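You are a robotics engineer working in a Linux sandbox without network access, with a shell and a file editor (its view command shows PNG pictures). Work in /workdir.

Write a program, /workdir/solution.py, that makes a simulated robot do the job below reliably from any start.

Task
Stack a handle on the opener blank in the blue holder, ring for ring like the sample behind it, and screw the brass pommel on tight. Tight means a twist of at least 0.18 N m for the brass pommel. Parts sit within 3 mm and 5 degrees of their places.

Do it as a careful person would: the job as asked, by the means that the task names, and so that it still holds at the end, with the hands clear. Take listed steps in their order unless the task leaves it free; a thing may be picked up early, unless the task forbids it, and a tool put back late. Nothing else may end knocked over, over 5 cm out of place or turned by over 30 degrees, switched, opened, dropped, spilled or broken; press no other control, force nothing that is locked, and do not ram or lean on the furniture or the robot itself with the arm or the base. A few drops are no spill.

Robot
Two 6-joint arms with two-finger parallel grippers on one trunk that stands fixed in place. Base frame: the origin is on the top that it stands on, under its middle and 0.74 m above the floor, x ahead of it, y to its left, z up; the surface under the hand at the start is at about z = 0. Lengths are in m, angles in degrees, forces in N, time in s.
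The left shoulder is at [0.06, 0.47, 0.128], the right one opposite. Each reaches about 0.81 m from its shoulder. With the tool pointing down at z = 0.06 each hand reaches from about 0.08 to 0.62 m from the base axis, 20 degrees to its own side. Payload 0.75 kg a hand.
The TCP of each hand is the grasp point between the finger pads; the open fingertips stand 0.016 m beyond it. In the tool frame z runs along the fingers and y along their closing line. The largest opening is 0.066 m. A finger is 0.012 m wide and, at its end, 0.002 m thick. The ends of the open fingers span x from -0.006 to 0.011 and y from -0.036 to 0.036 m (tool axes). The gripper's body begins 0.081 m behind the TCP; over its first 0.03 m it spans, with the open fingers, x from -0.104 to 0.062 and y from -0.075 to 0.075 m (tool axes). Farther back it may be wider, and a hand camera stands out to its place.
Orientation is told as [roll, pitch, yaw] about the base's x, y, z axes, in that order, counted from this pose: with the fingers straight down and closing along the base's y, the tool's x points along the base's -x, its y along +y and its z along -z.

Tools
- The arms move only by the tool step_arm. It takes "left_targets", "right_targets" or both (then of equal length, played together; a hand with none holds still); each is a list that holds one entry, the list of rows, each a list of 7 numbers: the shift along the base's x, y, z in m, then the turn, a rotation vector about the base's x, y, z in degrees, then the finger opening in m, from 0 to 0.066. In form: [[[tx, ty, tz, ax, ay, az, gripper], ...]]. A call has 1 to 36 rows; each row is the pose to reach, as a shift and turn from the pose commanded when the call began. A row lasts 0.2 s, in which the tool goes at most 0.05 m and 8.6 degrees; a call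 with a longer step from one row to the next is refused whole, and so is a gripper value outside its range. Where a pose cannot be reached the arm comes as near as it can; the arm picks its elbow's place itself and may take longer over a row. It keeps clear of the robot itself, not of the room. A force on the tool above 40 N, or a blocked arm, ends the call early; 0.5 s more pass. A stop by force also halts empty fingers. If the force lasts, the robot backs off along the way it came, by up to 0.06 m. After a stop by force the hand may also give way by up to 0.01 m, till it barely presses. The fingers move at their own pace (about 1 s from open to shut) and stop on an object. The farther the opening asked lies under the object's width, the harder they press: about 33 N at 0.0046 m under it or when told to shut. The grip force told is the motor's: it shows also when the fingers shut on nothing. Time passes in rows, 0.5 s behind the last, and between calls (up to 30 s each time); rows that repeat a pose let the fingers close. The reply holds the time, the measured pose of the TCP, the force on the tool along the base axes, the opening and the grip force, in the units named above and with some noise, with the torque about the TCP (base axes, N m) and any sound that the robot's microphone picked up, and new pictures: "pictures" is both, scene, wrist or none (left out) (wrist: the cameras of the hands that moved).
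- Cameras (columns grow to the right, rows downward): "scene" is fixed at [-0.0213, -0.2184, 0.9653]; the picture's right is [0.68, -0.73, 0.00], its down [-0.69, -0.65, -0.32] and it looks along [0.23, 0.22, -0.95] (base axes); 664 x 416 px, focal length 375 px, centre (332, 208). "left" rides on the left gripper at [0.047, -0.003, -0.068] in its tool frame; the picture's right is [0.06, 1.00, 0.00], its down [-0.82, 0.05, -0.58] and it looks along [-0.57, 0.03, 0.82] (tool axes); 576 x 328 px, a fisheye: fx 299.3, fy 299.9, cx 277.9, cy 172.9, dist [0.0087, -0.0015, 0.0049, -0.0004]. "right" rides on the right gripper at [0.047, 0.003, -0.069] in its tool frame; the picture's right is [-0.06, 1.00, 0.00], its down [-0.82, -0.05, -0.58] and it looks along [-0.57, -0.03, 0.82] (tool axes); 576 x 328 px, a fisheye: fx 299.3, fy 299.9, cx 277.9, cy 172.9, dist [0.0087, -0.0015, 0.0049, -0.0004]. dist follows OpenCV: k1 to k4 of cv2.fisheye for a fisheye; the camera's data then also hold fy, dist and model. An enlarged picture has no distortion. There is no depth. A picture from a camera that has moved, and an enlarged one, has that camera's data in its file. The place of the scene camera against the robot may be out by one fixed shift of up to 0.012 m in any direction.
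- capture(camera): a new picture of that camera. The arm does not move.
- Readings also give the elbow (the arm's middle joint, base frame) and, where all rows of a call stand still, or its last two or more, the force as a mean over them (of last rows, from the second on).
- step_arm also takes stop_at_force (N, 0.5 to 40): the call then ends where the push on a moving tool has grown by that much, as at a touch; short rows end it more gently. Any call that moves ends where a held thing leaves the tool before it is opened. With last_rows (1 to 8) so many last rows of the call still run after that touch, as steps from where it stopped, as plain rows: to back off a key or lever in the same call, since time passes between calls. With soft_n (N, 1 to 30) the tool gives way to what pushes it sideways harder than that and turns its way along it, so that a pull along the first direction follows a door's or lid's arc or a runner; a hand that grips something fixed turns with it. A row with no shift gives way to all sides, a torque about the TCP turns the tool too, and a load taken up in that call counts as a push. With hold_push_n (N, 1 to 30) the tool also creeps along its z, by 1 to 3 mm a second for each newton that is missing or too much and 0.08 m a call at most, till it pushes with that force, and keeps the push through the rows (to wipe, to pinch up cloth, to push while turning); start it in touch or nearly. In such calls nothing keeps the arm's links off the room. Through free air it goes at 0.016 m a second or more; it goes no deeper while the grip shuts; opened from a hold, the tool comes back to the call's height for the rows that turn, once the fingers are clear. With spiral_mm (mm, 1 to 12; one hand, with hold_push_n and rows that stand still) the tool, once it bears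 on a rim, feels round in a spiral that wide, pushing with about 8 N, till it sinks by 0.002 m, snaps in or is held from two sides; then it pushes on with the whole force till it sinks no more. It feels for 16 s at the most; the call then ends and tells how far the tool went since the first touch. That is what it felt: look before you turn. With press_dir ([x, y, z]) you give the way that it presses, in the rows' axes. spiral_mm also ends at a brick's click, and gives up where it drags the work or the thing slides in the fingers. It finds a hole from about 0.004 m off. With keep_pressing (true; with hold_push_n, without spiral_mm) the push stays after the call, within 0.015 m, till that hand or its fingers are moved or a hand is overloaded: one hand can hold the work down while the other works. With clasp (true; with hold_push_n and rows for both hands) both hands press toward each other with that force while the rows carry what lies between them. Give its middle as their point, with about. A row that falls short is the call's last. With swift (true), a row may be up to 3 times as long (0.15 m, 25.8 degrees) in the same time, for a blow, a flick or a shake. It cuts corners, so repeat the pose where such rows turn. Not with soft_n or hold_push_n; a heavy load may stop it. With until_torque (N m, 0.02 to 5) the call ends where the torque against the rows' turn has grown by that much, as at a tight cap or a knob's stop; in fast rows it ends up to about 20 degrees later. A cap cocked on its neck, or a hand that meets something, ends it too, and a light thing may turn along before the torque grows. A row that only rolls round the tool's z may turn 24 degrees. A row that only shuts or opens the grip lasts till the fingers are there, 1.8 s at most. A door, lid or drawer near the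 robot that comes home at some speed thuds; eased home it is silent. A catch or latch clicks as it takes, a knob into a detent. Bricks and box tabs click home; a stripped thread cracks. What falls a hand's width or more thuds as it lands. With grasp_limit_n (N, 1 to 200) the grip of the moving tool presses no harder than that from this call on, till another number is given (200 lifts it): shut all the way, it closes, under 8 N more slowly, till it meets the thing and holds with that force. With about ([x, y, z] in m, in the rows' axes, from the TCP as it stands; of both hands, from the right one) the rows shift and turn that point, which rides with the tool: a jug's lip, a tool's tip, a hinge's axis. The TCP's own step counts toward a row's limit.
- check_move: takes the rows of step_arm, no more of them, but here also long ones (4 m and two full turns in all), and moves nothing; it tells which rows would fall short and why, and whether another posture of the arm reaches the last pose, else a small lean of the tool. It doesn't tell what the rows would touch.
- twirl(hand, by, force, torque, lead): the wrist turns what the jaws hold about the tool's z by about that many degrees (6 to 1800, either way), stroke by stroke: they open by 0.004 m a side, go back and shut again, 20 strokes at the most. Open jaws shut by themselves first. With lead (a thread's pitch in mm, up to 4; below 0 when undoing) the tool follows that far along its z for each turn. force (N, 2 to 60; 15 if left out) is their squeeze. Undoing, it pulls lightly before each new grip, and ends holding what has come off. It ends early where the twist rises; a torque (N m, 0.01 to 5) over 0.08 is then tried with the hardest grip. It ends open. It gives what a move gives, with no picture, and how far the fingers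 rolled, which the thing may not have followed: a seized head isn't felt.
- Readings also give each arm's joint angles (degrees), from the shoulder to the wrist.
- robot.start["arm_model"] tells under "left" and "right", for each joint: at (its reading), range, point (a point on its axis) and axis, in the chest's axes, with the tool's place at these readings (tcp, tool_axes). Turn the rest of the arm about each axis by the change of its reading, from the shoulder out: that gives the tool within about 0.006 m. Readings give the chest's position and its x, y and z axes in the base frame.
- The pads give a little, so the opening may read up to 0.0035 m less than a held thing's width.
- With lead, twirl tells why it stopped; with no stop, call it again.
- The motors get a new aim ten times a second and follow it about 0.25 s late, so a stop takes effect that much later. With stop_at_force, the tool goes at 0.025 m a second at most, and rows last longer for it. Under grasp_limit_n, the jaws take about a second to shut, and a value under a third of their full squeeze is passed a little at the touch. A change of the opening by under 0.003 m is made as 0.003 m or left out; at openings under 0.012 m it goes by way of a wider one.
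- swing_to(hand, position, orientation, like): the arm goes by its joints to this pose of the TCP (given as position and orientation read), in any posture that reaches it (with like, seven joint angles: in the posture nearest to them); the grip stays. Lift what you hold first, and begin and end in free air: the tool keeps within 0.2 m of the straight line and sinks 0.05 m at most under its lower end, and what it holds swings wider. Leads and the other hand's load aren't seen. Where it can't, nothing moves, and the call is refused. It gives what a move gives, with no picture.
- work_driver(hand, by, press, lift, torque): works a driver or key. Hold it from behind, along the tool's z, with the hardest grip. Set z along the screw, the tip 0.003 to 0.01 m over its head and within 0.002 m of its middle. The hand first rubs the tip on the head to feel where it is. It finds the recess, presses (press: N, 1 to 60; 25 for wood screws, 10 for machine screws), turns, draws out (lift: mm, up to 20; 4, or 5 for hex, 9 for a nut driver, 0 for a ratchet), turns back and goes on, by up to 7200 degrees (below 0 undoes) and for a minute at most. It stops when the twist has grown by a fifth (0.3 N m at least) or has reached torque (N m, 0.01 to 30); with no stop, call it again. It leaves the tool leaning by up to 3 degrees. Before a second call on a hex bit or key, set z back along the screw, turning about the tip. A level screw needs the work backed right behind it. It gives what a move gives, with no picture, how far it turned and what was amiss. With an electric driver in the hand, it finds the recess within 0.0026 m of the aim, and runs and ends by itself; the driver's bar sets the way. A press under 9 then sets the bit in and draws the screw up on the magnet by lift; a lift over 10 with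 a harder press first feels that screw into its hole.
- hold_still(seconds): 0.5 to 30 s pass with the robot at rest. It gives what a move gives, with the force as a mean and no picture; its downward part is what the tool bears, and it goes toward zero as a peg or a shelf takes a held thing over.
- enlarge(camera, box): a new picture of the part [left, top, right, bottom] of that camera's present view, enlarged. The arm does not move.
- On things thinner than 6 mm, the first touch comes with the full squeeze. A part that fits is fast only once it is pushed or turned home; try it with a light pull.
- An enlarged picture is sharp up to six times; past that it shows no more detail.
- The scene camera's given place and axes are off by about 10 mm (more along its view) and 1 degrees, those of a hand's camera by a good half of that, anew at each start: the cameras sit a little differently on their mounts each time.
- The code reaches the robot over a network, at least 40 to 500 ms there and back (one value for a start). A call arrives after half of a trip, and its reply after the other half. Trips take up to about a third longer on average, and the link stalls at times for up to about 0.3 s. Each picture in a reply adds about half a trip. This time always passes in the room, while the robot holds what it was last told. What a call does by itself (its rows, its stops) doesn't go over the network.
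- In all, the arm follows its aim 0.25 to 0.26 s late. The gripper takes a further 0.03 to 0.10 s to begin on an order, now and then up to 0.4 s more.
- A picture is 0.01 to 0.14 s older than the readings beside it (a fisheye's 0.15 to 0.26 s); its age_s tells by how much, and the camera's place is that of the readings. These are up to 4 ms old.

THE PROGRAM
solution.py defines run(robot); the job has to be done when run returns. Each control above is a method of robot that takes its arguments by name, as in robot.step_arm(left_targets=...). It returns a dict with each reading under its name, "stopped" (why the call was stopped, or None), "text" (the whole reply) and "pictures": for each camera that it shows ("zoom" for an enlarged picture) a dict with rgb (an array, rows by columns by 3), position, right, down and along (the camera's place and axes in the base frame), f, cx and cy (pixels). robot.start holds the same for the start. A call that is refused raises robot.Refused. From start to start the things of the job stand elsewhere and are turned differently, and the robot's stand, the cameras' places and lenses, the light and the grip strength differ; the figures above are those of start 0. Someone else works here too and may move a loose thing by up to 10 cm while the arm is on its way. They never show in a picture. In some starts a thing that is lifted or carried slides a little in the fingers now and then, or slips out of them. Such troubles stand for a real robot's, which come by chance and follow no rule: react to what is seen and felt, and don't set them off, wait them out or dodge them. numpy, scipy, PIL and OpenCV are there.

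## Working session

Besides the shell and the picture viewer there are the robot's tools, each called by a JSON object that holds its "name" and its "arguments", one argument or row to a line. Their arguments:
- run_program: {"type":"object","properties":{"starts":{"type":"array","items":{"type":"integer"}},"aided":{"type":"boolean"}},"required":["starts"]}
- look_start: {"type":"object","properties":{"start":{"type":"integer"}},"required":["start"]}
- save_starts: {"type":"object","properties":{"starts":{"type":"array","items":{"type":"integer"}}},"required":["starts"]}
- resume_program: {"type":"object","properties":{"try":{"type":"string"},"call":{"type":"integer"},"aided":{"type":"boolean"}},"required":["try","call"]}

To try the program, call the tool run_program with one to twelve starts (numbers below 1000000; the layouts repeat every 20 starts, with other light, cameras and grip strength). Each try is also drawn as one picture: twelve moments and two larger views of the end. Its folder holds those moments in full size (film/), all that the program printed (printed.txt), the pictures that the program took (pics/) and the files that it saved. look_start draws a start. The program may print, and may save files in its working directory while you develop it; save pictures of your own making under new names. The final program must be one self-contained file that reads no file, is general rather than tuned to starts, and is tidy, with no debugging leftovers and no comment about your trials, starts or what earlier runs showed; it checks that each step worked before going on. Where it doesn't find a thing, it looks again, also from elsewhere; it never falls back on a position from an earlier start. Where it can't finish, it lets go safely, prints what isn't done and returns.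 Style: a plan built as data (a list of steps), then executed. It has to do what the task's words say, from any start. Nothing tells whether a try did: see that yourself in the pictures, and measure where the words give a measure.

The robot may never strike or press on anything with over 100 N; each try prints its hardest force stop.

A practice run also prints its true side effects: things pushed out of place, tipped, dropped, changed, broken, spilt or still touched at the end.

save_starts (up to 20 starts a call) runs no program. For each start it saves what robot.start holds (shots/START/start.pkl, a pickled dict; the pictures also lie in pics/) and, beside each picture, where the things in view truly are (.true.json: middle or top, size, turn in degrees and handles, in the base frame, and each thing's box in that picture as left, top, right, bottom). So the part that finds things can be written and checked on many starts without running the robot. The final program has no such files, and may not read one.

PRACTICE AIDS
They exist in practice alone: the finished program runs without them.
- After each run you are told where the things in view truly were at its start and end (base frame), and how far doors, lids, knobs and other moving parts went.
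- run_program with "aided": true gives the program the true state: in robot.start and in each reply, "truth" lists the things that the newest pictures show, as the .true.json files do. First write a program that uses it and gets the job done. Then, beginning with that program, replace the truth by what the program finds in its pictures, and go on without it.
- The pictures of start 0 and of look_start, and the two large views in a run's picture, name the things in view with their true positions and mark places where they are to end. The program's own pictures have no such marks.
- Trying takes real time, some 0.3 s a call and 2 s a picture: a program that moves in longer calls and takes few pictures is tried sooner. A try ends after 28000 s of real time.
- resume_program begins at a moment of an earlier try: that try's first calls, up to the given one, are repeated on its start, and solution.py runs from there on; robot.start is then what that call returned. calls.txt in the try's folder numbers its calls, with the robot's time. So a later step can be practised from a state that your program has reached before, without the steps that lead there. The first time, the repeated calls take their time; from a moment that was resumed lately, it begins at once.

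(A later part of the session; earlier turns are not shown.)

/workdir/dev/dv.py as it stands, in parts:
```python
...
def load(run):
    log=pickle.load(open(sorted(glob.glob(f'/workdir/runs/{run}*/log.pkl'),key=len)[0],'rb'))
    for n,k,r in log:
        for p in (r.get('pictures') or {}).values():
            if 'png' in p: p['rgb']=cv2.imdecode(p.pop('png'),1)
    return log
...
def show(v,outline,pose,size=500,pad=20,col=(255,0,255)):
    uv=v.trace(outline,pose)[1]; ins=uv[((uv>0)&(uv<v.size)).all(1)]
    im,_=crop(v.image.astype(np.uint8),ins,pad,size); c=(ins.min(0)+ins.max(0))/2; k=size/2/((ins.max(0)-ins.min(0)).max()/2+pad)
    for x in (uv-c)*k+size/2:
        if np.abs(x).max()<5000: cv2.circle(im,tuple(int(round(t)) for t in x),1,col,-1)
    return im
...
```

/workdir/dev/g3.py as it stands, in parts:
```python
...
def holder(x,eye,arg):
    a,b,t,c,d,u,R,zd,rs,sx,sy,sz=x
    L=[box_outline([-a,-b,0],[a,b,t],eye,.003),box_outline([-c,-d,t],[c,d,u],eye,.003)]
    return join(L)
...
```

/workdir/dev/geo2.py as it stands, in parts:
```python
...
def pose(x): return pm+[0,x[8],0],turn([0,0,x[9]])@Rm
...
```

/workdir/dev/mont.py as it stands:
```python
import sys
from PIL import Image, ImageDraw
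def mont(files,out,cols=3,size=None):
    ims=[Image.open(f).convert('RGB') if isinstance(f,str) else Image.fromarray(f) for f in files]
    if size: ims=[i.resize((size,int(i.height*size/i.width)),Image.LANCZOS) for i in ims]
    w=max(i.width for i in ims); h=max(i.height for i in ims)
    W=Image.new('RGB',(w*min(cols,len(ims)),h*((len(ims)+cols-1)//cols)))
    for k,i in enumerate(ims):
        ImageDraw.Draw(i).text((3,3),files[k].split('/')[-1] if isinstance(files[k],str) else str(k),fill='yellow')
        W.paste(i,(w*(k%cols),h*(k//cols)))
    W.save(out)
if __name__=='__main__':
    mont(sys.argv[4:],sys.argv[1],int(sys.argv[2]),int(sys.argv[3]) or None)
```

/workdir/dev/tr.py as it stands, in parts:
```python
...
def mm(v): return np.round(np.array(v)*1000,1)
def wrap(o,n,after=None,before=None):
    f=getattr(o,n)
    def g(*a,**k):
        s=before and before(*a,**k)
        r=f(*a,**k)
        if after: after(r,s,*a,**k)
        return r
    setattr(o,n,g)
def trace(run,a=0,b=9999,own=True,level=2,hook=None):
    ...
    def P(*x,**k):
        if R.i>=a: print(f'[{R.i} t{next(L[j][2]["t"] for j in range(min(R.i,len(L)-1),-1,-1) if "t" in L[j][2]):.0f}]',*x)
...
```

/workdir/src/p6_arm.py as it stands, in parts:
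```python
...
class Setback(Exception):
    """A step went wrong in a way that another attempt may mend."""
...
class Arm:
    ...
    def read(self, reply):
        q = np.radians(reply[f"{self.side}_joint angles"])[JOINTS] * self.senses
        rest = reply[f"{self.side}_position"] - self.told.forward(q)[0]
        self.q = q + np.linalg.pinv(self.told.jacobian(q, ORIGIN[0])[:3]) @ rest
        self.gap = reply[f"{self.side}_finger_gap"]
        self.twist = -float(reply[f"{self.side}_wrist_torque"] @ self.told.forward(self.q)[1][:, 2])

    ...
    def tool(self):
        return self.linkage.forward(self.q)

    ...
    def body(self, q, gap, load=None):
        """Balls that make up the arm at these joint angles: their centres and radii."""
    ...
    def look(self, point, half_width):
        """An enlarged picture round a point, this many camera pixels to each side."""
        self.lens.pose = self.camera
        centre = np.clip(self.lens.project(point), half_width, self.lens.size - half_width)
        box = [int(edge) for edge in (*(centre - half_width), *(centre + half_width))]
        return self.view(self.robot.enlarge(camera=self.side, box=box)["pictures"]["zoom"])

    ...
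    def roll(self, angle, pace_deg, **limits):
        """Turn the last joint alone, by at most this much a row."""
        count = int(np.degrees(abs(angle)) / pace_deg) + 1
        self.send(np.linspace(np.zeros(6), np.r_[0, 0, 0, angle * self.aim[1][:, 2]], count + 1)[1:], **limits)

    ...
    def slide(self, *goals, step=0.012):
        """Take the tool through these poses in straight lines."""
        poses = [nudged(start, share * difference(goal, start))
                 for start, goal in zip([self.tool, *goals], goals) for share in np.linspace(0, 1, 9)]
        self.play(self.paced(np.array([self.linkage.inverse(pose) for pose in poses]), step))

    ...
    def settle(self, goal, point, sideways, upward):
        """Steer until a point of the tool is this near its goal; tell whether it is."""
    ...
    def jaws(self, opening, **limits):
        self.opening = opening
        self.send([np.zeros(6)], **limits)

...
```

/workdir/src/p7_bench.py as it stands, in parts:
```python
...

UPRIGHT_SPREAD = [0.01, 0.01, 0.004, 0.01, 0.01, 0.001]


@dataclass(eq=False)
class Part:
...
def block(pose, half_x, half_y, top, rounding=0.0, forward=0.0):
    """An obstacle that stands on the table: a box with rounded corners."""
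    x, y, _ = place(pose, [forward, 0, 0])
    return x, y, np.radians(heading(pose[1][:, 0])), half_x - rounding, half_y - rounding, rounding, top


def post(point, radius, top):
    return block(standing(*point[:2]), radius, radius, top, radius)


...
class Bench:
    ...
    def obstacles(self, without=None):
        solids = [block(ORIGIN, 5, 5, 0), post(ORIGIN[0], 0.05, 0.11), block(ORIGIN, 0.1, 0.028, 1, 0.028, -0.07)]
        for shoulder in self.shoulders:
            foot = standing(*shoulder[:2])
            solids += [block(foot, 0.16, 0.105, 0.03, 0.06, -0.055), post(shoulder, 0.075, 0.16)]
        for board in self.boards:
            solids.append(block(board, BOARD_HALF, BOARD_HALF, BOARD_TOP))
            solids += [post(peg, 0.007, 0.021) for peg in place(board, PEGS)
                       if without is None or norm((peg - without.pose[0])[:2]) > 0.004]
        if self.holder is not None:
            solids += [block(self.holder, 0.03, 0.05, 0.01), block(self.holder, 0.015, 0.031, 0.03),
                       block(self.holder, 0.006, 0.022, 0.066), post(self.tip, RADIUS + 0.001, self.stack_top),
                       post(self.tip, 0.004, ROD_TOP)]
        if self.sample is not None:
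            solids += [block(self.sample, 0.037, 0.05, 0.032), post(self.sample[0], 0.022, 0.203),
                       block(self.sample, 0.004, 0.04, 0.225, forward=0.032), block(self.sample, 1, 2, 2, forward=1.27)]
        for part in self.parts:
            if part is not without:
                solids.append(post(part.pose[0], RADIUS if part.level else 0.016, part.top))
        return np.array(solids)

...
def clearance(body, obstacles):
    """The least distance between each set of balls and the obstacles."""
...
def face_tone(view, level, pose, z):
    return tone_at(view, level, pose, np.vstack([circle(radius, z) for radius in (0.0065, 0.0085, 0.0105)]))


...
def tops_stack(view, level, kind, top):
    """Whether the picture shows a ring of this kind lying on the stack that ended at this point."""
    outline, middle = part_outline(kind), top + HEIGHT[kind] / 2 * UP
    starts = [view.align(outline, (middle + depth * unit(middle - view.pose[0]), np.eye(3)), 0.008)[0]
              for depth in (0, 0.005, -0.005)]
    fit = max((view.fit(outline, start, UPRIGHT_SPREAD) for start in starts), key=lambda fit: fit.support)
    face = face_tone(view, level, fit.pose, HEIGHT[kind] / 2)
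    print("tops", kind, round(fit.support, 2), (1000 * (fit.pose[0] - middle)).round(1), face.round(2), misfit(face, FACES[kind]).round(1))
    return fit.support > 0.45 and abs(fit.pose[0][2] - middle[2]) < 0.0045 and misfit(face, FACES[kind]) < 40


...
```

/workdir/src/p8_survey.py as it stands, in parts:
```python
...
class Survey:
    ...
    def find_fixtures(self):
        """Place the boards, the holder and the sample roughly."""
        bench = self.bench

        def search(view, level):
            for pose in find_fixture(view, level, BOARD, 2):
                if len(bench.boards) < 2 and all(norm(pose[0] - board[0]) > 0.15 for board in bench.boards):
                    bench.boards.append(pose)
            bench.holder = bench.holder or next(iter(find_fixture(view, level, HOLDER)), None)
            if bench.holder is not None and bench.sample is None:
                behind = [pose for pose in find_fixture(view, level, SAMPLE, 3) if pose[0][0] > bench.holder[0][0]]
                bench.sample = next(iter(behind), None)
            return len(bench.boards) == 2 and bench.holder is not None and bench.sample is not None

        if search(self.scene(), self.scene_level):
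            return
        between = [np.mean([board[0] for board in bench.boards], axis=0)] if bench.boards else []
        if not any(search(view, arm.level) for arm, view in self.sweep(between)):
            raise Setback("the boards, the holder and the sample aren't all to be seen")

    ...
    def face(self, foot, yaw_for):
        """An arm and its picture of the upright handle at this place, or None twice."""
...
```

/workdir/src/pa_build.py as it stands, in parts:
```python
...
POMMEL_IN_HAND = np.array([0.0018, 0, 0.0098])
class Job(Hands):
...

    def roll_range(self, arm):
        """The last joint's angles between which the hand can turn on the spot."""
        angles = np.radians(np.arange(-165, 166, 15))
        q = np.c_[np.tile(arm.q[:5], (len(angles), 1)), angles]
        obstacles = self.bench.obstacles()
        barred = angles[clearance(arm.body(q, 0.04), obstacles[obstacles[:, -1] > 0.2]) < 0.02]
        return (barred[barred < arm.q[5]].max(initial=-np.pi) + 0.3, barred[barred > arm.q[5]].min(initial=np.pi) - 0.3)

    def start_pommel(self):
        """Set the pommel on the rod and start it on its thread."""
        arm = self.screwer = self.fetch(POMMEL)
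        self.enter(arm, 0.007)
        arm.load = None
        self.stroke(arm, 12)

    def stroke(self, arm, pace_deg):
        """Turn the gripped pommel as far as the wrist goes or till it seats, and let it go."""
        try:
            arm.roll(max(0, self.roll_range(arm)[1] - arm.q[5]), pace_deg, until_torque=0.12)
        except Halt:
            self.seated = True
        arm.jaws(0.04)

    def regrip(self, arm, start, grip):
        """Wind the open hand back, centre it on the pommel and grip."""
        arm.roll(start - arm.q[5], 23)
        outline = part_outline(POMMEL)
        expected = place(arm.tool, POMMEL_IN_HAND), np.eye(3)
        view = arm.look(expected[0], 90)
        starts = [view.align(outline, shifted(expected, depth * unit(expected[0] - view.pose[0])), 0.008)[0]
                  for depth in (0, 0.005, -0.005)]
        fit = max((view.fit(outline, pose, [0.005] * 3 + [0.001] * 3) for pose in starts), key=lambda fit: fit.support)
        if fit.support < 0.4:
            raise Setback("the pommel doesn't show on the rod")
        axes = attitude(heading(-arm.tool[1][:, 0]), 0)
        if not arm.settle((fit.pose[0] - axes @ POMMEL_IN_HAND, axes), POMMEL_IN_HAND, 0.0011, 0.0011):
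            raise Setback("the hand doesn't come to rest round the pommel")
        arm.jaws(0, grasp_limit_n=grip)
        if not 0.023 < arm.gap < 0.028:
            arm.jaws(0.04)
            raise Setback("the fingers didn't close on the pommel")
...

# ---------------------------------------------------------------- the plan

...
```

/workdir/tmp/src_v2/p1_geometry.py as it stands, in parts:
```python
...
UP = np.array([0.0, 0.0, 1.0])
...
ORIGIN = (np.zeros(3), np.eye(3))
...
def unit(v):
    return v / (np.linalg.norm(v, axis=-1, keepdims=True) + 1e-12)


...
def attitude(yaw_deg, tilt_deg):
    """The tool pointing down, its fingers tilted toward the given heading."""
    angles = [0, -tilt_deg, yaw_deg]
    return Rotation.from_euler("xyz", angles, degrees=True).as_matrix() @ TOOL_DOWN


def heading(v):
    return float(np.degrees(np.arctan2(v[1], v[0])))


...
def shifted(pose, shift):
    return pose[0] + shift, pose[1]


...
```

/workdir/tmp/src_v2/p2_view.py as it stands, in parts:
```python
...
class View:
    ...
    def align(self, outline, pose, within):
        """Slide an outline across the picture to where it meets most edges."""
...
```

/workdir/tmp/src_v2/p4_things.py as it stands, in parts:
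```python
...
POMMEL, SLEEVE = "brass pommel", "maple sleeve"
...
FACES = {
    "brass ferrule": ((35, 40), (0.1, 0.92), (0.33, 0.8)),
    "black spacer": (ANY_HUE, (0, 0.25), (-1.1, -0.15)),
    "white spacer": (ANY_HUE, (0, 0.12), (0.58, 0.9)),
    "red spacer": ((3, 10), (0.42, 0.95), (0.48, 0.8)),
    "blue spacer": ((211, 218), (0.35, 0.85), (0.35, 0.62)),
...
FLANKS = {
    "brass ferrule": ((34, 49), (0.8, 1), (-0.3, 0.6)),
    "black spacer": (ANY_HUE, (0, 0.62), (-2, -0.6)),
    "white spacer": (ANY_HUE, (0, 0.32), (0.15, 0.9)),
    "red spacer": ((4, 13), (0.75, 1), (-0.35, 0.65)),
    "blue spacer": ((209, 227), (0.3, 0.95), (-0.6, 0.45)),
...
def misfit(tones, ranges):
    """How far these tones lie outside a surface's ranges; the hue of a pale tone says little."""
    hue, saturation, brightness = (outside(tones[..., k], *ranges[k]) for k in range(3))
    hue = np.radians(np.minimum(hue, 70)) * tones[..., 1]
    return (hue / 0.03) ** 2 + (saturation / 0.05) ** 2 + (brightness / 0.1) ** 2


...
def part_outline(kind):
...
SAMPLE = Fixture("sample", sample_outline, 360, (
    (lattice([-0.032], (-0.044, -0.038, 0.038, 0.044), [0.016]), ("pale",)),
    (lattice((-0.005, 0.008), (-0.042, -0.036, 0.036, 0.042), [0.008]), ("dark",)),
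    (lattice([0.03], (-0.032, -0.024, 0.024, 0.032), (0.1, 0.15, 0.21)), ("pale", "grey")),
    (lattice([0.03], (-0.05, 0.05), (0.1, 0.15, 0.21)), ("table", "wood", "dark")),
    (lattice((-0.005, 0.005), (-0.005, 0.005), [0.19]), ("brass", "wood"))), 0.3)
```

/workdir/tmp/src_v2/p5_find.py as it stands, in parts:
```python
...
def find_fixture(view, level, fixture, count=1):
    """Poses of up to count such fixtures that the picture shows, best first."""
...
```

{"name": "resume_program", "arguments": {
  "try": "018_start3",
  "call": 305
}}

```text
start 3: the program ran to its end; ended at 622 s after 81 calls; force stops 0; side effects: none; picture: runs/019_start3/film.png
truly, at the start (base frame, m): brass ferrule middle [0.221, 0.128, 0.023], turned -68.0 degrees; black spacer middle [0.248, -0.211, 0.02], turned -112.0 degrees; red spacer middle [0.188, 0.052, 0.02], turned -68.0 degrees; white spacer middle [0.258, -0.34, 0.02], turned -112.0 degrees; leather washer middle [0.253, 0.203, 0.022], turned -68.0 degrees; leather washer middle [0.205, -0.319, 0.022], turned -112.0 degrees; copper ring middle [0.145, 0.16, 0.02], turned -68.0 degrees; maple sleeve middle [0.297, -0.022, 0.01], turned 79.0 degrees; copper ring middle [0.302, -0.233, 0.02], turned -112.0 degrees; leather washer middle [0.296, 0.095, 0.022], turned -68.0 degrees; leather washer middle [0.356, -0.254, 0.022], turned -112.0 degrees; white spacer middle [0.226, -0.265, 0.02], turned -112.0 degrees; blue spacer middle [0.199, 0.182, 0.02], turned -68.0 degrees; black spacer middle [0.275, 0.149, 0.02], turned -68.0 degrees; brass pommel middle [0.254, -0.387, 0.009], turned 82.0 degrees; opener blank middle [0.3, -0.1, 0.1], turned -90.0 degrees
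truly, at the end (base frame, m): brass ferrule middle [0.3, -0.1, 0.082], turned -36.0 degrees; black spacer middle [0.3, -0.1, 0.089], turned -94.0 degrees; red spacer middle [0.3, -0.1, 0.094], turned -72.0 degrees; white spacer middle [0.3, -0.1, 0.17], turned -75.0 degrees; leather washer middle [0.3, -0.1, 0.154], turned -41.0 degrees; leather washer middle [0.3, -0.1, 0.106], turned -88.0 degrees; copper ring middle [0.3, -0.1, 0.147], turned -37.0 degrees; maple sleeve middle [0.3, -0.1, 0.135], turned 174.0 degrees; copper ring middle [0.3, -0.1, 0.122], turned -85.0 degrees; leather washer middle [0.3, -0.1, 0.163], turned -41.0 degrees; leather washer middle [0.3, -0.1, 0.115], turned -76.0 degrees; white spacer middle [0.3, -0.1, 0.099], turned -93.0 degrees; blue spacer middle [0.3, -0.1, 0.175], turned -47.0 degrees; black spacer middle [0.3, -0.1, 0.18], turned -45.0 degrees; brass pommel middle [0.3, -0.1, 0.192], turned 176.0 degrees; opener blank middle [0.3, -0.1, 0.1], turned -90.0 degrees
.0, -0.01]
left_finger_gap: 0.0403
left_gripper_force: 0.0
left_joint angles: [-0.1, -25.1, 0.0, 99.0, 0.1, 106.0, -0.1]
left_elbow: [-0.013, 0.4699, 0.4248]
right_position: [0.3067, -0.1036, 0.2032]
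right_orientation: [-2.9, -0.8, 6.2]
right_contact_force: [-2.0, -4.3, 0.1]
right_mean force: [-2.41, -3.43, 0.09]
right_wrist_torque: [0.09, -0.05, 0.08]
right_finger_gap: 0.025
right_gripper_force: 23.8
right_joint angles: [57.1, 17.7, 0.0, 71.0, -2.4, 93.1, 50.8]
right_elbow: [0.1399, -0.3462, 0.3961]
chest position: [-0.0, 0.0001, 0.128]
chest axes: [[1.0, 0.0, 0.0], [0.0, 1.0, 0.0], [0.0, 0.0, 1.0]]
twist 0.09 [0.12, 0.09] j6 53.5 lag 0.81 gap 0.0248 []
twist 0.23 [0.21, 0.19] j6 56.3 lag 1.01 gap 0.0248 []
twist 0.26 [0.23, 0.2] j6 59.3 lag 1.01 gap 0.0248 []
twist 0.27 [0.27, 0.21] j6 62.4 lag 0.91 gap 0.0248 []
twist 0.34 [0.28, 0.26] j6 65.3 lag 1.01 gap 0.0248 []
twist 0.33 [0.3, 0.25] j6 68.2 lag 1.11 gap 0.0248 []
twist 0.38 [0.3, 0.29] j6 71.1 lag 1.21 gap 0.0248 []
twist 0.38 [0.35, 0.28] j6 73.9 lag 1.41 gap 0.0248 []
twist 0.37 [0.31, 0.24] j6 77.0 lag 1.31 gap 0.0250 []
twist 0.33 [0.29, 0.22] j6 80.2 lag 1.11 gap 0.0252 []
twist 0.28 [0.24, 0.24] j6 83.1 lag 1.21 gap 0.0252 []
twist 0.22 [0.23, 0.18] j6 86.6 lag 0.71 gap 0.0254 []
twist 0.25 [0.16, 0.19] j6 89.3 lag 1.01 gap 0.0254 []
twist 0.14 [0.16, 0.14] j6 92.7 lag 0.61 gap 0.0252 []
twist 0.17 [0.16, 0.08] j6 95.8 lag 0.51 gap 0.0252 []
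twist 0.07 [0.08, 0.05] j6 99.1 lag 0.21 gap 0.0250 []
twist 0.14 [0.14, 0.16] j6 101.5 lag 0.81 gap 0.0248 []
twist 0.32 [0.28, 0.21] j6 104.0 lag 1.31 gap 0.0248 []
twist 0.42 [0.34, 0.3] j6 107.1 lag 1.21 gap 0.0248 []
twist 0.34 [0.3, 0.26] j6 109.9 lag 1.41 gap 0.0250 []
twist 0.30 [0.28, 0.24] j6 113.2 lag 1.11 gap 0.0252 []
twist 0.26 [0.26, 0.22] j6 116.4 lag 0.91 gap 0.0252 []
twist 0.24 [0.21, 0.17] j6 119.7 lag 0.61 gap 0.0254 []
twist 0.13 [0.22, 0.18] j6 122.5 lag 0.81 gap 0.0252 []
twist 0.16 [0.11, 0.15] j6 125.7 lag 0.61 gap 0.0252 []
Traceback (most recent call last):
  File "solution.py", line 1975, in run
    try: _run(r)
         ~~~~^^^
  File "solution.py", line 1931, in run
    undone = execute(job, looking_plan(job)) or execute(job, building_plan(job))
                                                ~~~~~~~^^^^^^^^^^^^^^^^^^^^^^^^^
  File "solution.py", line 1919, in execute
    step.action(*step.arguments)
    ~~~~~~~~~~~^^^^^^^^^^^^^^^^^
  File "solution.py", line 1949, in tighten
    raise SystemError('done')
SystemError: done
```

```bash
cd /workdir; cat > dev/t5.py <<'E'
from tr import *
run,a,b=sys.argv[1],int(sys.argv[2]),int(sys.argv[3])
ims=[];F=[]
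def hook(M,P):
    wrap(M.View,'fit',lambda r,s,v,ol,*x,**k:F.append((M.R.i,v,ol,r)))
    def after(r,s,J,arm,*x):
        i,v,ol,f=max(F[-3:],key=lambda t:t[3].support)
        P('regrip',[(round(t[3].support,2),mm(t[3].pose[0]).tolist()) for t in F[-3:]],'tool',mm(arm.tool[0]),'j6 %.0f'%np.degrees(arm.q[5]),'gap',mm(arm.gap))
        ims.append(show(v,ol,f.pose,450,60))
    wrap(M.Job,'regrip',after)
    wrap(M.Job,'stroke',lambda r,s,J,arm,*x:P('stroke end',mm(arm.tool[0]),'j6 %.0f'%np.degrees(arm.q[5])))
M,L=trace(run,a,b,level=1,hook=hook)
mont(ims[:8],'/workdir/tmp/m.png',4,450)
E
cd dev; python3 t5.py 018_start1 322 400 2>&1 | tail -50 | cut -c1-220; cp ../tmp/m.png ../tmp/m1.png;  python3 t5.py 018_start3 260 310 2>&1 | tail -50 | cut -c1-220
```

```text
[324 t544] load [0.5 0.7 7.6] [ 0.  0. -1.] was [2.  0.  7.5] [ 0.  0. -1.]
[324 t544] tip [ 96.   54.  198.4]
[326 t547] settle True [-0.7 -0.2 -0.7]
[328 t549] load [1.3 0.7 5.9] [ 0.  0. -1.] was [0.5 0.7 7.6] [ 0.  0. -1.]
[330 t551] stroke end [ 97.4  53.8 208.8] j6 -129
[333 t554] settle True [ 0.4 -0.6 -0. ]
[334 t555] regrip [(np.float64(0.83), [96.4, 54.1, 203.2]), (np.float64(0.82), [96.4, 54.1, 203.2]), (np.float64(0.84), [96.4, 54.1, 203.2])] tool [ 97.4  55.7 215.9] j6 -147 gap 25.1
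[336 t557] stroke end [ 96.7  55.5 216.4] j6 -137
[340 t560] settle True [-0.5 -0.1 -0.5]
[341 t562] regrip [(np.float64(0.86), [96.2, 54.2, 202.5]), (np.float64(0.85), [96.2, 54.2, 202.5]), (np.float64(0.58), [95.4, 48.9, 209.2])] tool [ 96.3  55.9 211.6] j6 -147 gap 25.7
[343 t564] stroke end [ 96.1  56.2 211.6] j6 -137
[346 t566] settle True [-0.7 -0.2  0.3]
[347 t568] regrip [(np.float64(0.85), [96.2, 54.5, 203.0]), (np.float64(0.83), [96.2, 54.5, 202.9]), (np.float64(0.85), [96.2, 54.5, 202.9])] tool [ 96.5  55.8 216.3] j6 -147 gap 25.5
[349 t570] stroke end [ 97.   55.4 216.6] j6 -137
[352 t572] settle True [1.1 0.  0.2]
[353 t574] regrip [(np.float64(0.85), [96.1, 54.6, 202.6]), (np.float64(0.84), [96.1, 54.6, 202.6]), (np.float64(0.59), [95.2, 48.7, 209.5])] tool [ 98.   56.7 211.2] j6 -147 gap 25.0
[355 t576] stroke end [ 97.8  56.8 211.3] j6 -138
[358 t578] settle True [-0.6  0.1  0.4]
[359 t579] regrip [(np.float64(0.83), [96.2, 54.3, 203.0]), (np.float64(0.82), [96.1, 54.3, 203.0]), (np.float64(0.85), [96.2, 54.3, 203.0])] tool [ 96.3  55.7 215.3] j6 -148 gap 25.6
[361 t581] stroke end [ 95.7  55.7 215.8] j6 -137
[364 t583] settle True [ 0.8 -0.2  1.1]
[365 t585] regrip [(np.float64(0.85), [96.4, 54.7, 202.8]), (np.float64(0.84), [96.4, 54.7, 202.8]), (np.float64(0.86), [96.4, 54.7, 202.8])] tool [ 98.4  56.5 213.1] j6 -147 gap 25.5
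[367 t587] stroke end [ 98.5  56.7 213.2] j6 -137
[370 t589] settle True [ 0.1  0.  -0.5]
[371 t591] regrip [(np.float64(0.84), [96.3, 53.9, 203.1]), (np.float64(0.83), [96.3, 53.9, 203.1]), (np.float64(0.85), [96.3, 53.9, 203.1])] tool [ 96.7  55.7 212.3] j6 -148 gap 25.0
[373 t593] stroke end [ 96.4  55.9 212.3] j6 -137
[376 t595] settle True [0.2 0.  0.6]
[377 t597] regrip [(np.float64(0.85), [96.3, 54.1, 202.9]), (np.float64(0.84), [96.3, 54.1, 202.9]), (np.float64(0.86), [96.3, 54.1, 202.9])] tool [ 98.2  55.8 213.5] j6 -147 gap 25.6
[379 t599] stroke end [ 98.3  56.1 213.8] j6 -137
[382 t601] settle True [-0.4 -0.3  0.2]
[383 t603] regrip [(np.float64(0.84), [96.2, 54.0, 203.0]), (np.float64(0.83), [96.2, 54.0, 203.0]), (np.float64(0.85), [96.2, 54.0, 203.0])] tool [ 96.4  55.1 213.1] j6 -148 gap 25.6
[385 t605] stroke end [ 96.5  54.4 213.3] j6 -137
[388 t607] settle True [-0.1 -0.3  0.5]
[389 t608] regrip [(np.float64(0.86), [96.4, 53.8, 203.0]), (np.float64(0.84), [96.4, 53.8, 203.0]), (np.float64(0.86), [96.4, 53.7, 203.0])] tool [ 97.3  56.2 212.7] j6 -148 gap 25.0
[391 t610] stroke end [ 97.8  56.2 212.3] j6 -137
[394 t612] settle True [ 0.5 -0.1  0.9]
[395 t614] regrip [(np.float64(0.83), [96.2, 53.8, 202.9]), (np.float64(0.82), [96.2, 53.8, 202.9]), (np.float64(0.84), [96.2, 53.8, 202.9])] tool [ 97.6  54.1 214.5] j6 -147 gap 25.6
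[397 t616] stroke end [ 97.5  53.8 214.6] j6 -137
[400 t619] settle True [-0.5 -0.6 -0.6]
End 401 step_arm
[261 t407] !! tops black spacer 0.76 [ 0.5 -0.8 -1.2] [31.1   0.17 -0.87] 0.0
[261 t407] PICK r brass pommel [ 253.2 -385.3    9. ] cost 1.08 tilt 0 mid [ 1.5  0.  10. ] tilts [0]
[264 t414] inspect r brass pommel [ 253.2 -385.3    9. ] tilt 0 drift [4.3 2.2 0.9]
[265 t416] settle True [-0.1  0.2  0.5]
[270 t426] load [0.1 0.3 9.1] [ 0. -0. -1.] was [0.2 0.  8.9] [-0.  0. -1.]
[270 t426] tip [298.9 -96.3 195. ]
[272 t429] settle True [ 0.4 -0.7 -0.3]
[274 t431] load [0.2 0.3 9. ] [ 0. -0. -1.] was [0.1 0.3 9.1] [ 0. -0. -1.]
[276 t438] stroke end [297.7 -95.7 204.6] j6 163
[279 t442] settle True [-0.1 -0.9 -1.1]
[280 t444] regrip [(np.float64(0.68), [298.6, -95.8, 195.5]), (np.float64(0.66), [298.7, -95.8, 194.9]), (np.float64(0.87), [298.7, -95.8, 197.0])] tool [297.1 -97.6 206. ] j6 -162 gap 25.6
[282 t450] stroke end [296.7 -96.5 205.8] j6 163
[285 t455] settle True [ 0.2  0.8 -0.1]
[286 t456] regrip [(np.float64(0.85), [298.6, -96.0, 195.9]), (np.float64(0.74), [298.6, -95.9, 193.6]), (np.float64(0.75), [298.7, -95.9, 193.3])] tool [296.8 -96.9 205. ] j6 -162 gap 25.6
[288 t462] stroke end [295.9 -98.1 205.1] j6 163
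[291 t467] settle True [ 0.7 -0.1 -0.6]
[292 t469] regrip [(np.float64(0.85), [298.0, -96.1, 195.1]), (np.float64(0.78), [297.9, -96.2, 192.6]), (np.float64(0.76), [297.9, -96.2, 192.5])] tool [296.6 -98.  205.1] j6 -162 gap 25.0
[294 t475] stroke end [296.1 -99.  205.2] j6 163
[297 t480] settle True [-0.7 -0.3 -0.6]
[298 t482] regrip [(np.float64(0.63), [300.1, -94.9, 192.9]), (np.float64(0.77), [298.5, -95.6, 191.4]), (np.float64(0.8), [298.5, -95.6, 191.4])] tool [296.2 -97.3 200.4] j6 -162 gap 25.2
[301 t489] stroke end [293.9 -96.7 200.2] j6 82
[304 t491] settle True [-0.6 -0.6 -0.7]
[305 t492] regrip [(np.float64(0.83), [297.6, -95.5, 194.1]), (np.float64(0.82), [297.6, -95.5, 194.1]), (np.float64(0.84), [297.6, -95.5, 194.1])] tool [299.7 -95.5 202.9] j6 48 gap 25.2
[306 t493] !! twist 0.11 j6 50.0 gap 0.0250
[307 t494] !! twist 0.04 j6 52.7 gap 0.0248
[308 t495] !! twist 0.21 j6 54.8 gap 0.0248
[309 t496] !! twist 0.21 j6 57.1 gap 0.0248
[310 t496] !! twist 0.23 j6 59.3 gap 0.0248
End 311 step_arm
```

View /workdir/tmp/m1.png

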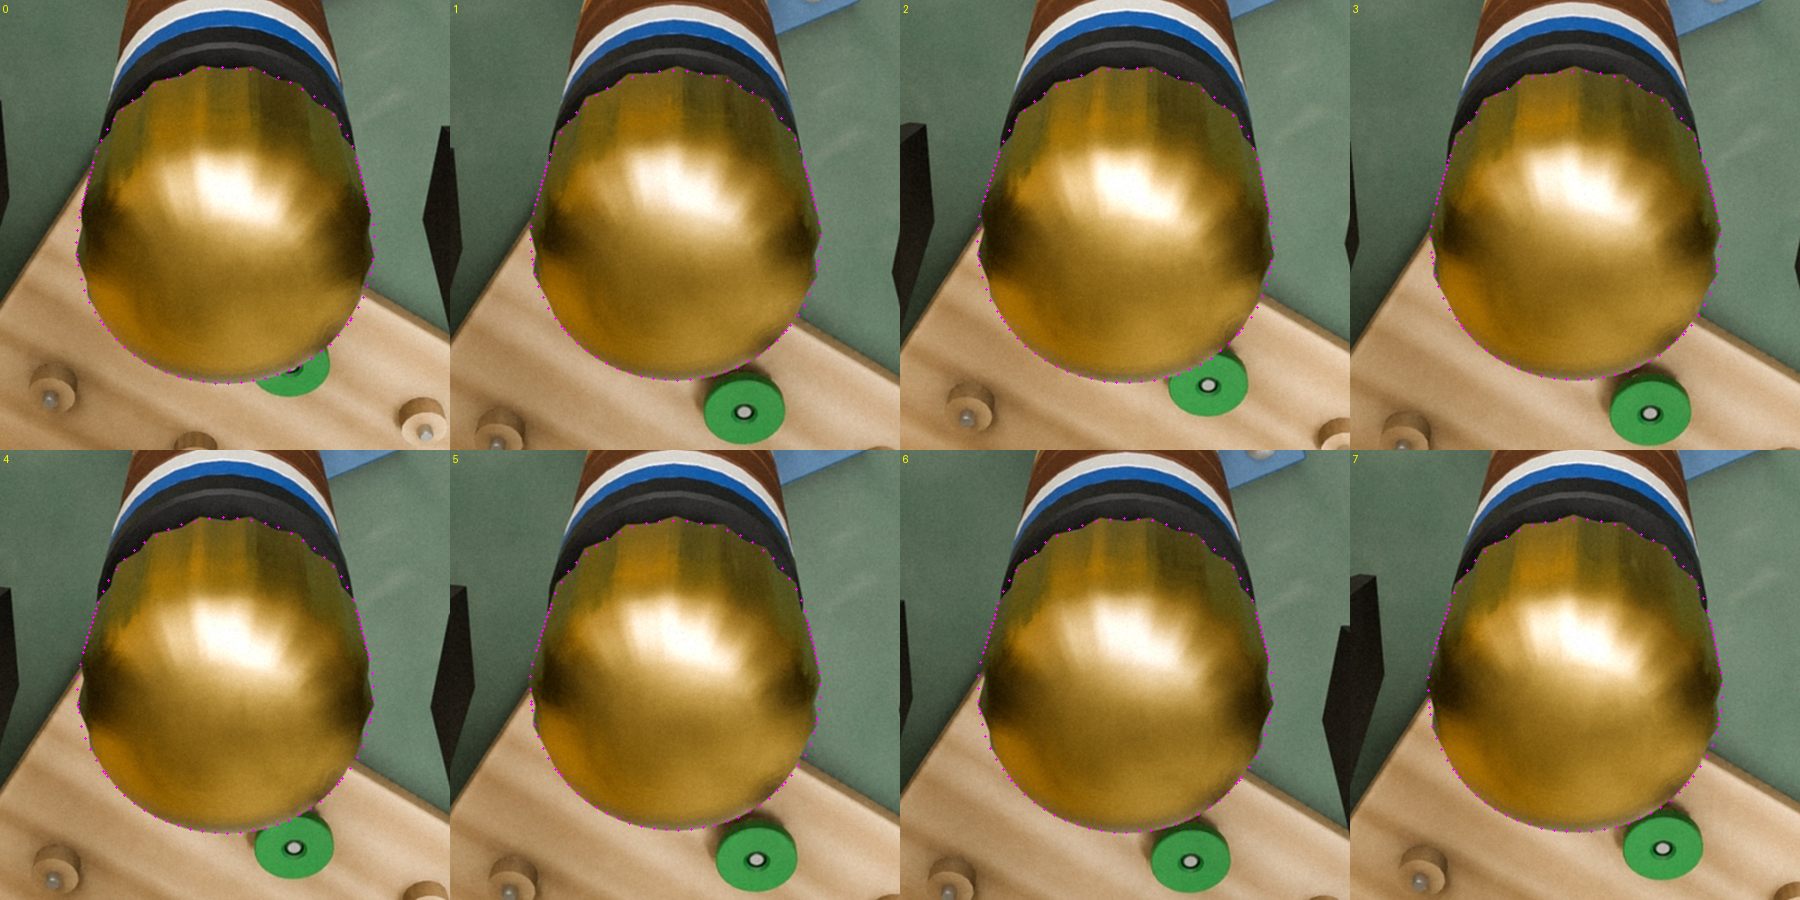

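View /workdir/tmp/m.png

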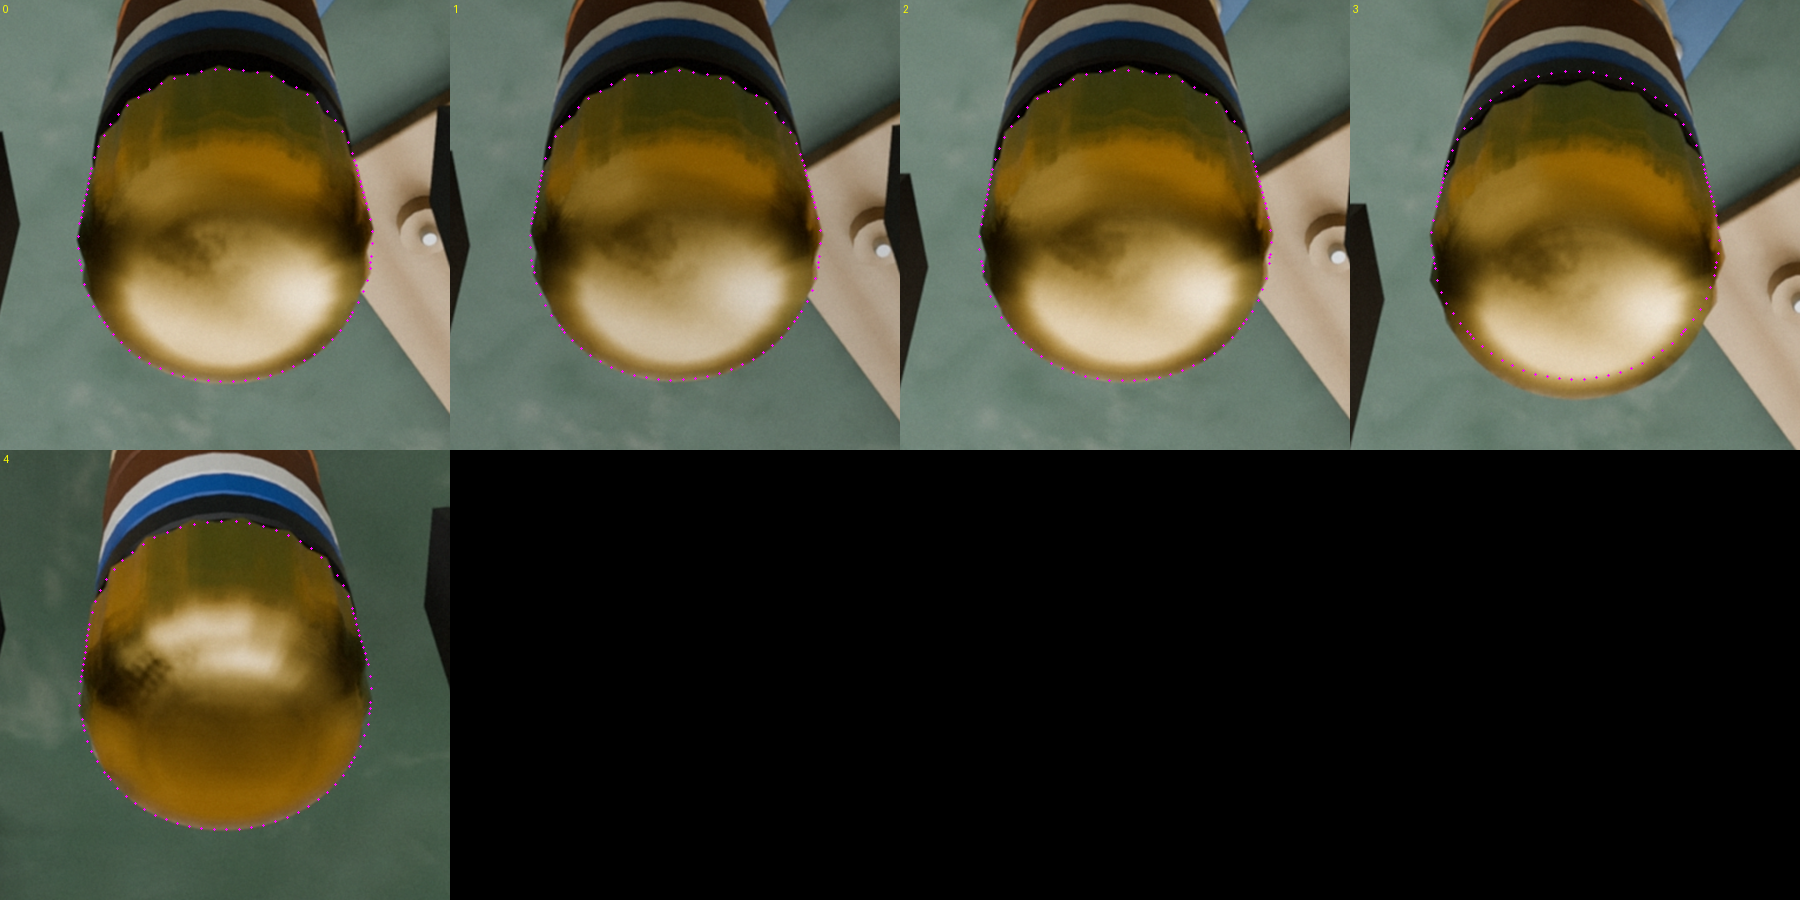

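```bash
cd /workdir; cp -r src tmp/src_v3; python3 - <<'E'
import re
def sub(f,a,b):
    s=open(f).read(); assert s.count(a)==1,(f,a,s.count(a)); open(f,'w').write(s.replace(a,b))
sub('src/p7_bench.py','''        solids = [block(ORIGIN, 5, 5, 0), post(ORIGIN[0], 0.05, 0.11), block(ORIGIN, 0.1, 0.028, 1, 0.028, -0.07)]
''','''        solids = [block(ORIGIN, 5, 5, 0), post(ORIGIN[0], 0.05, 0.11)]
        solids += [block(ORIGIN, 0.15, 0.028, top, 0.028, front - 0.15) for front, top in MAST_STEPS]
''')
sub('src/p7_bench.py','''UPRIGHT_SPREAD = [0.01, 0.01, 0.004, 0.01, 0.01, 0.001]
''','''UPRIGHT_SPREAD = [0.01, 0.01, 0.004, 0.01, 0.01, 0.001]
# The robot's mast leans back: how far ahead it reaches, up to which height.
MAST_STEPS = ((0.025, 0.19), (-0.005, 0.26), (-0.03, 1))
''')
sub('src/p7_bench.py','''    print("tops", kind, round(fit.support, 2), (1000 * (fit.pose[0] - middle)).round(1), face.round(2), misfit(face, FACES[kind]).round(1))
    return fit.support > 0.45 and abs(fit.pose[0][2] - middle[2]) < 0.0045 and misfit(face, FACES[kind]) < 40
''','''    unlike = min(misfit(face + [0, 0, shadow], FACES[kind]) for shadow in (0, 0.25, 0.5))
    return fit.support > 0.45 and abs(fit.pose[0][2] - middle[2]) < 0.0045 and unlike < 30
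''')
sub('src/p8_survey.py','''        bench = self.bench

        def search(view, level):''','''        bench, samples = self.bench, []

        def search(view, level):''')
sub('src/p8_survey.py','''            if bench.holder is not None and bench.sample is None:
                behind = [pose for pose in find_fixture(view, level, SAMPLE, 3) if pose[0][0] > bench.holder[0][0]]
                bench.sample = next(iter(behind), None)
''','''            if bench.sample is None:
                samples.extend(find_fixture(view, level, SAMPLE, 3))
                behind = (pose for pose in samples if bench.holder and pose[0][0] > bench.holder[0][0])
                bench.sample = next(behind, None)
''')
s=open('src/pa_build.py').read()
a=s.index('    def roll_range(self, arm):'); b=s.index('# ---------------------------------------------------------------- the plan')
s=s[:a]+'''    def roll_range(self, arm):
        """The last joint's angles between which the hand can turn on the spot."""
        angles = np.radians(np.arange(-165, 166, 15))
        q = np.c_[np.tile(arm.q[:5], (len(angles), 1)), angles]
        obstacles = self.bench.obstacles()
        room = clearance(arm.body(q, 0.04), obstacles[obstacles[:, -1] > 0.21])
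        barred = angles[room < min(0.02, np.median(room))]
        return barred[barred < arm.q[5]].max(initial=-np.pi) + 0.3, barred[barred > arm.q[5]].min(initial=np.pi) - 0.3

    def stroke(self, arm, pace_deg):
        """Turn the gripped pommel as far as the wrist goes or till it seats, let it go and return the angle."""
        start = arm.q[5]
        try:
            arm.roll(max(0, self.roll_range(arm)[1] - start), pace_deg, until_torque=0.12)
        except Halt:
            self.seated = True
        arm.jaws(0.04)
        self.pommel[2] -= PITCH * (arm.q[5] - start) / (2 * np.pi)
        return arm.q[5] - start

    def find_pommel(self, arm):
        """Find the pommel on the rod between the open fingers; tell whether it is there."""
        outline = part_outline(POMMEL)
        for attempt in range(2):
            if attempt:
                arm.slide(shifted(arm.tool, 0.008 * UP), step=0.004)
            view, expected = arm.look(self.pommel, 90), (self.pommel, np.eye(3))
            starts = [view.align(outline, shifted(expected, depth * unit(self.pommel - view.pose[0])), 0.008)[0]
                      for depth in (0, 0.002, -0.002, 0.005, -0.005)]
            fit = max((view.fit(outline, pose, [0.005, 0.005, 0.002] + [0.001] * 3) for pose in (expected, *starts)),
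                      key=lambda fit: fit.support - 30 * abs(fit.pose[0][2] - self.pommel[2]))
            if fit.support > 0.5 and misfit(face_tone(view, arm.level, fit.pose, 0.005)[:2], FLANKS[POMMEL][:1]) < 25:
                self.pommel = fit.pose[0]
                return True
        return False

    def grip_pommel(self, arm, grip):
        """Centre the open hand on the pommel and grip."""
        axes = attitude(heading(-arm.tool[1][:, 0]), 0)
        if not arm.settle((self.pommel - axes @ POMMEL_IN_HAND, axes), POMMEL_IN_HAND, 0.0011, 0.0011):
            raise Setback("the hand doesn't come to rest round the pommel")
        arm.jaws(0, grasp_limit_n=grip)
        if not 0.023 < arm.gap < 0.028:
            arm.jaws(0.04)
            raise Setback("the fingers didn't close on the pommel")

    def regrip(self, arm, start, grip):
        """Wind the open hand back to this angle and take the pommel anew."""
        arm.roll(start - arm.q[5], 23)
        if not self.find_pommel(arm):
            raise Setback("the pommel doesn't show on the rod")
        self.grip_pommel(arm, grip)
'''+s[b:]
open('tmp/draft.py','w').write(s)
E
echo ok
```

```text
ok
```

```bash
cd /workdir; python3 - <<'E'
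import sys; sys.path.insert(0,'/workdir/dev')
from dv import *
import os
for d in sorted(glob.glob('runs/*/log.pkl')):
    L=pickle.load(open(d,'rb'))
    for i,(n,k,r) in enumerate(L):
        if r.get('stopped') and 'torque grew' not in r['stopped']:
            h='left' if 'left_targets' in k or k.get('hand')=='left' else 'right'
            print(d[5:16],i,n,r['stopped'][:150],'| gap',r.get(h+'_finger_gap'),[x[2].get(h+'_finger_gap') for x in L[i+1:i+3]])
        if 'refused' in r: print(d[5:16],i,n,'REFUSED',r['refused'][:120])
E
```

```text
006_start0/ 50 step_arm stopped in row 1 (right hand): the force on the tool passed its limit at 51 N (the readings are from after the stop); the commanded pose is now the me | gap 0.0437 [0.044, 0.044]
006_start0/ 53 step_arm stopped in row 1 (right hand): the force on the tool passed its limit at 46 N (the readings are from after the stop); the commanded pose is now the me | gap 0.0437 [0.0437, 0.0437]
006_start0/ 55 step_arm stopped in row 1 (right hand): the force on the tool passed its limit at 40 N (the readings are from after the stop); the commanded pose is now the me | gap 0.0437 [None, 0.0241]
008_start10 17 step_arm REFUSED the rows must be a list of 1 to 36 entries
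009_start7/ 74 step_arm stopped in row 4 (left hand): the held thing left the tool; the commanded pose is now the measured one | gap 0.0 []
011_start2/ 35 twirl the arm has no room for the strokes | gap 0.0252 [None, 0.0656]
011_start2/ 37 twirl the force on the tool changed by as much as was asked; the commanded pose is now the measured one | gap 0.0656 [None, 0.0]
011_start2/ 39 twirl the jaws are shut, and hold nothing | gap 0.0 [None]
014_start3/ 39 step_arm stopped in row 4 (right hand): the held thing left the tool; the commanded pose is now the measured one | gap 0.0 []
```

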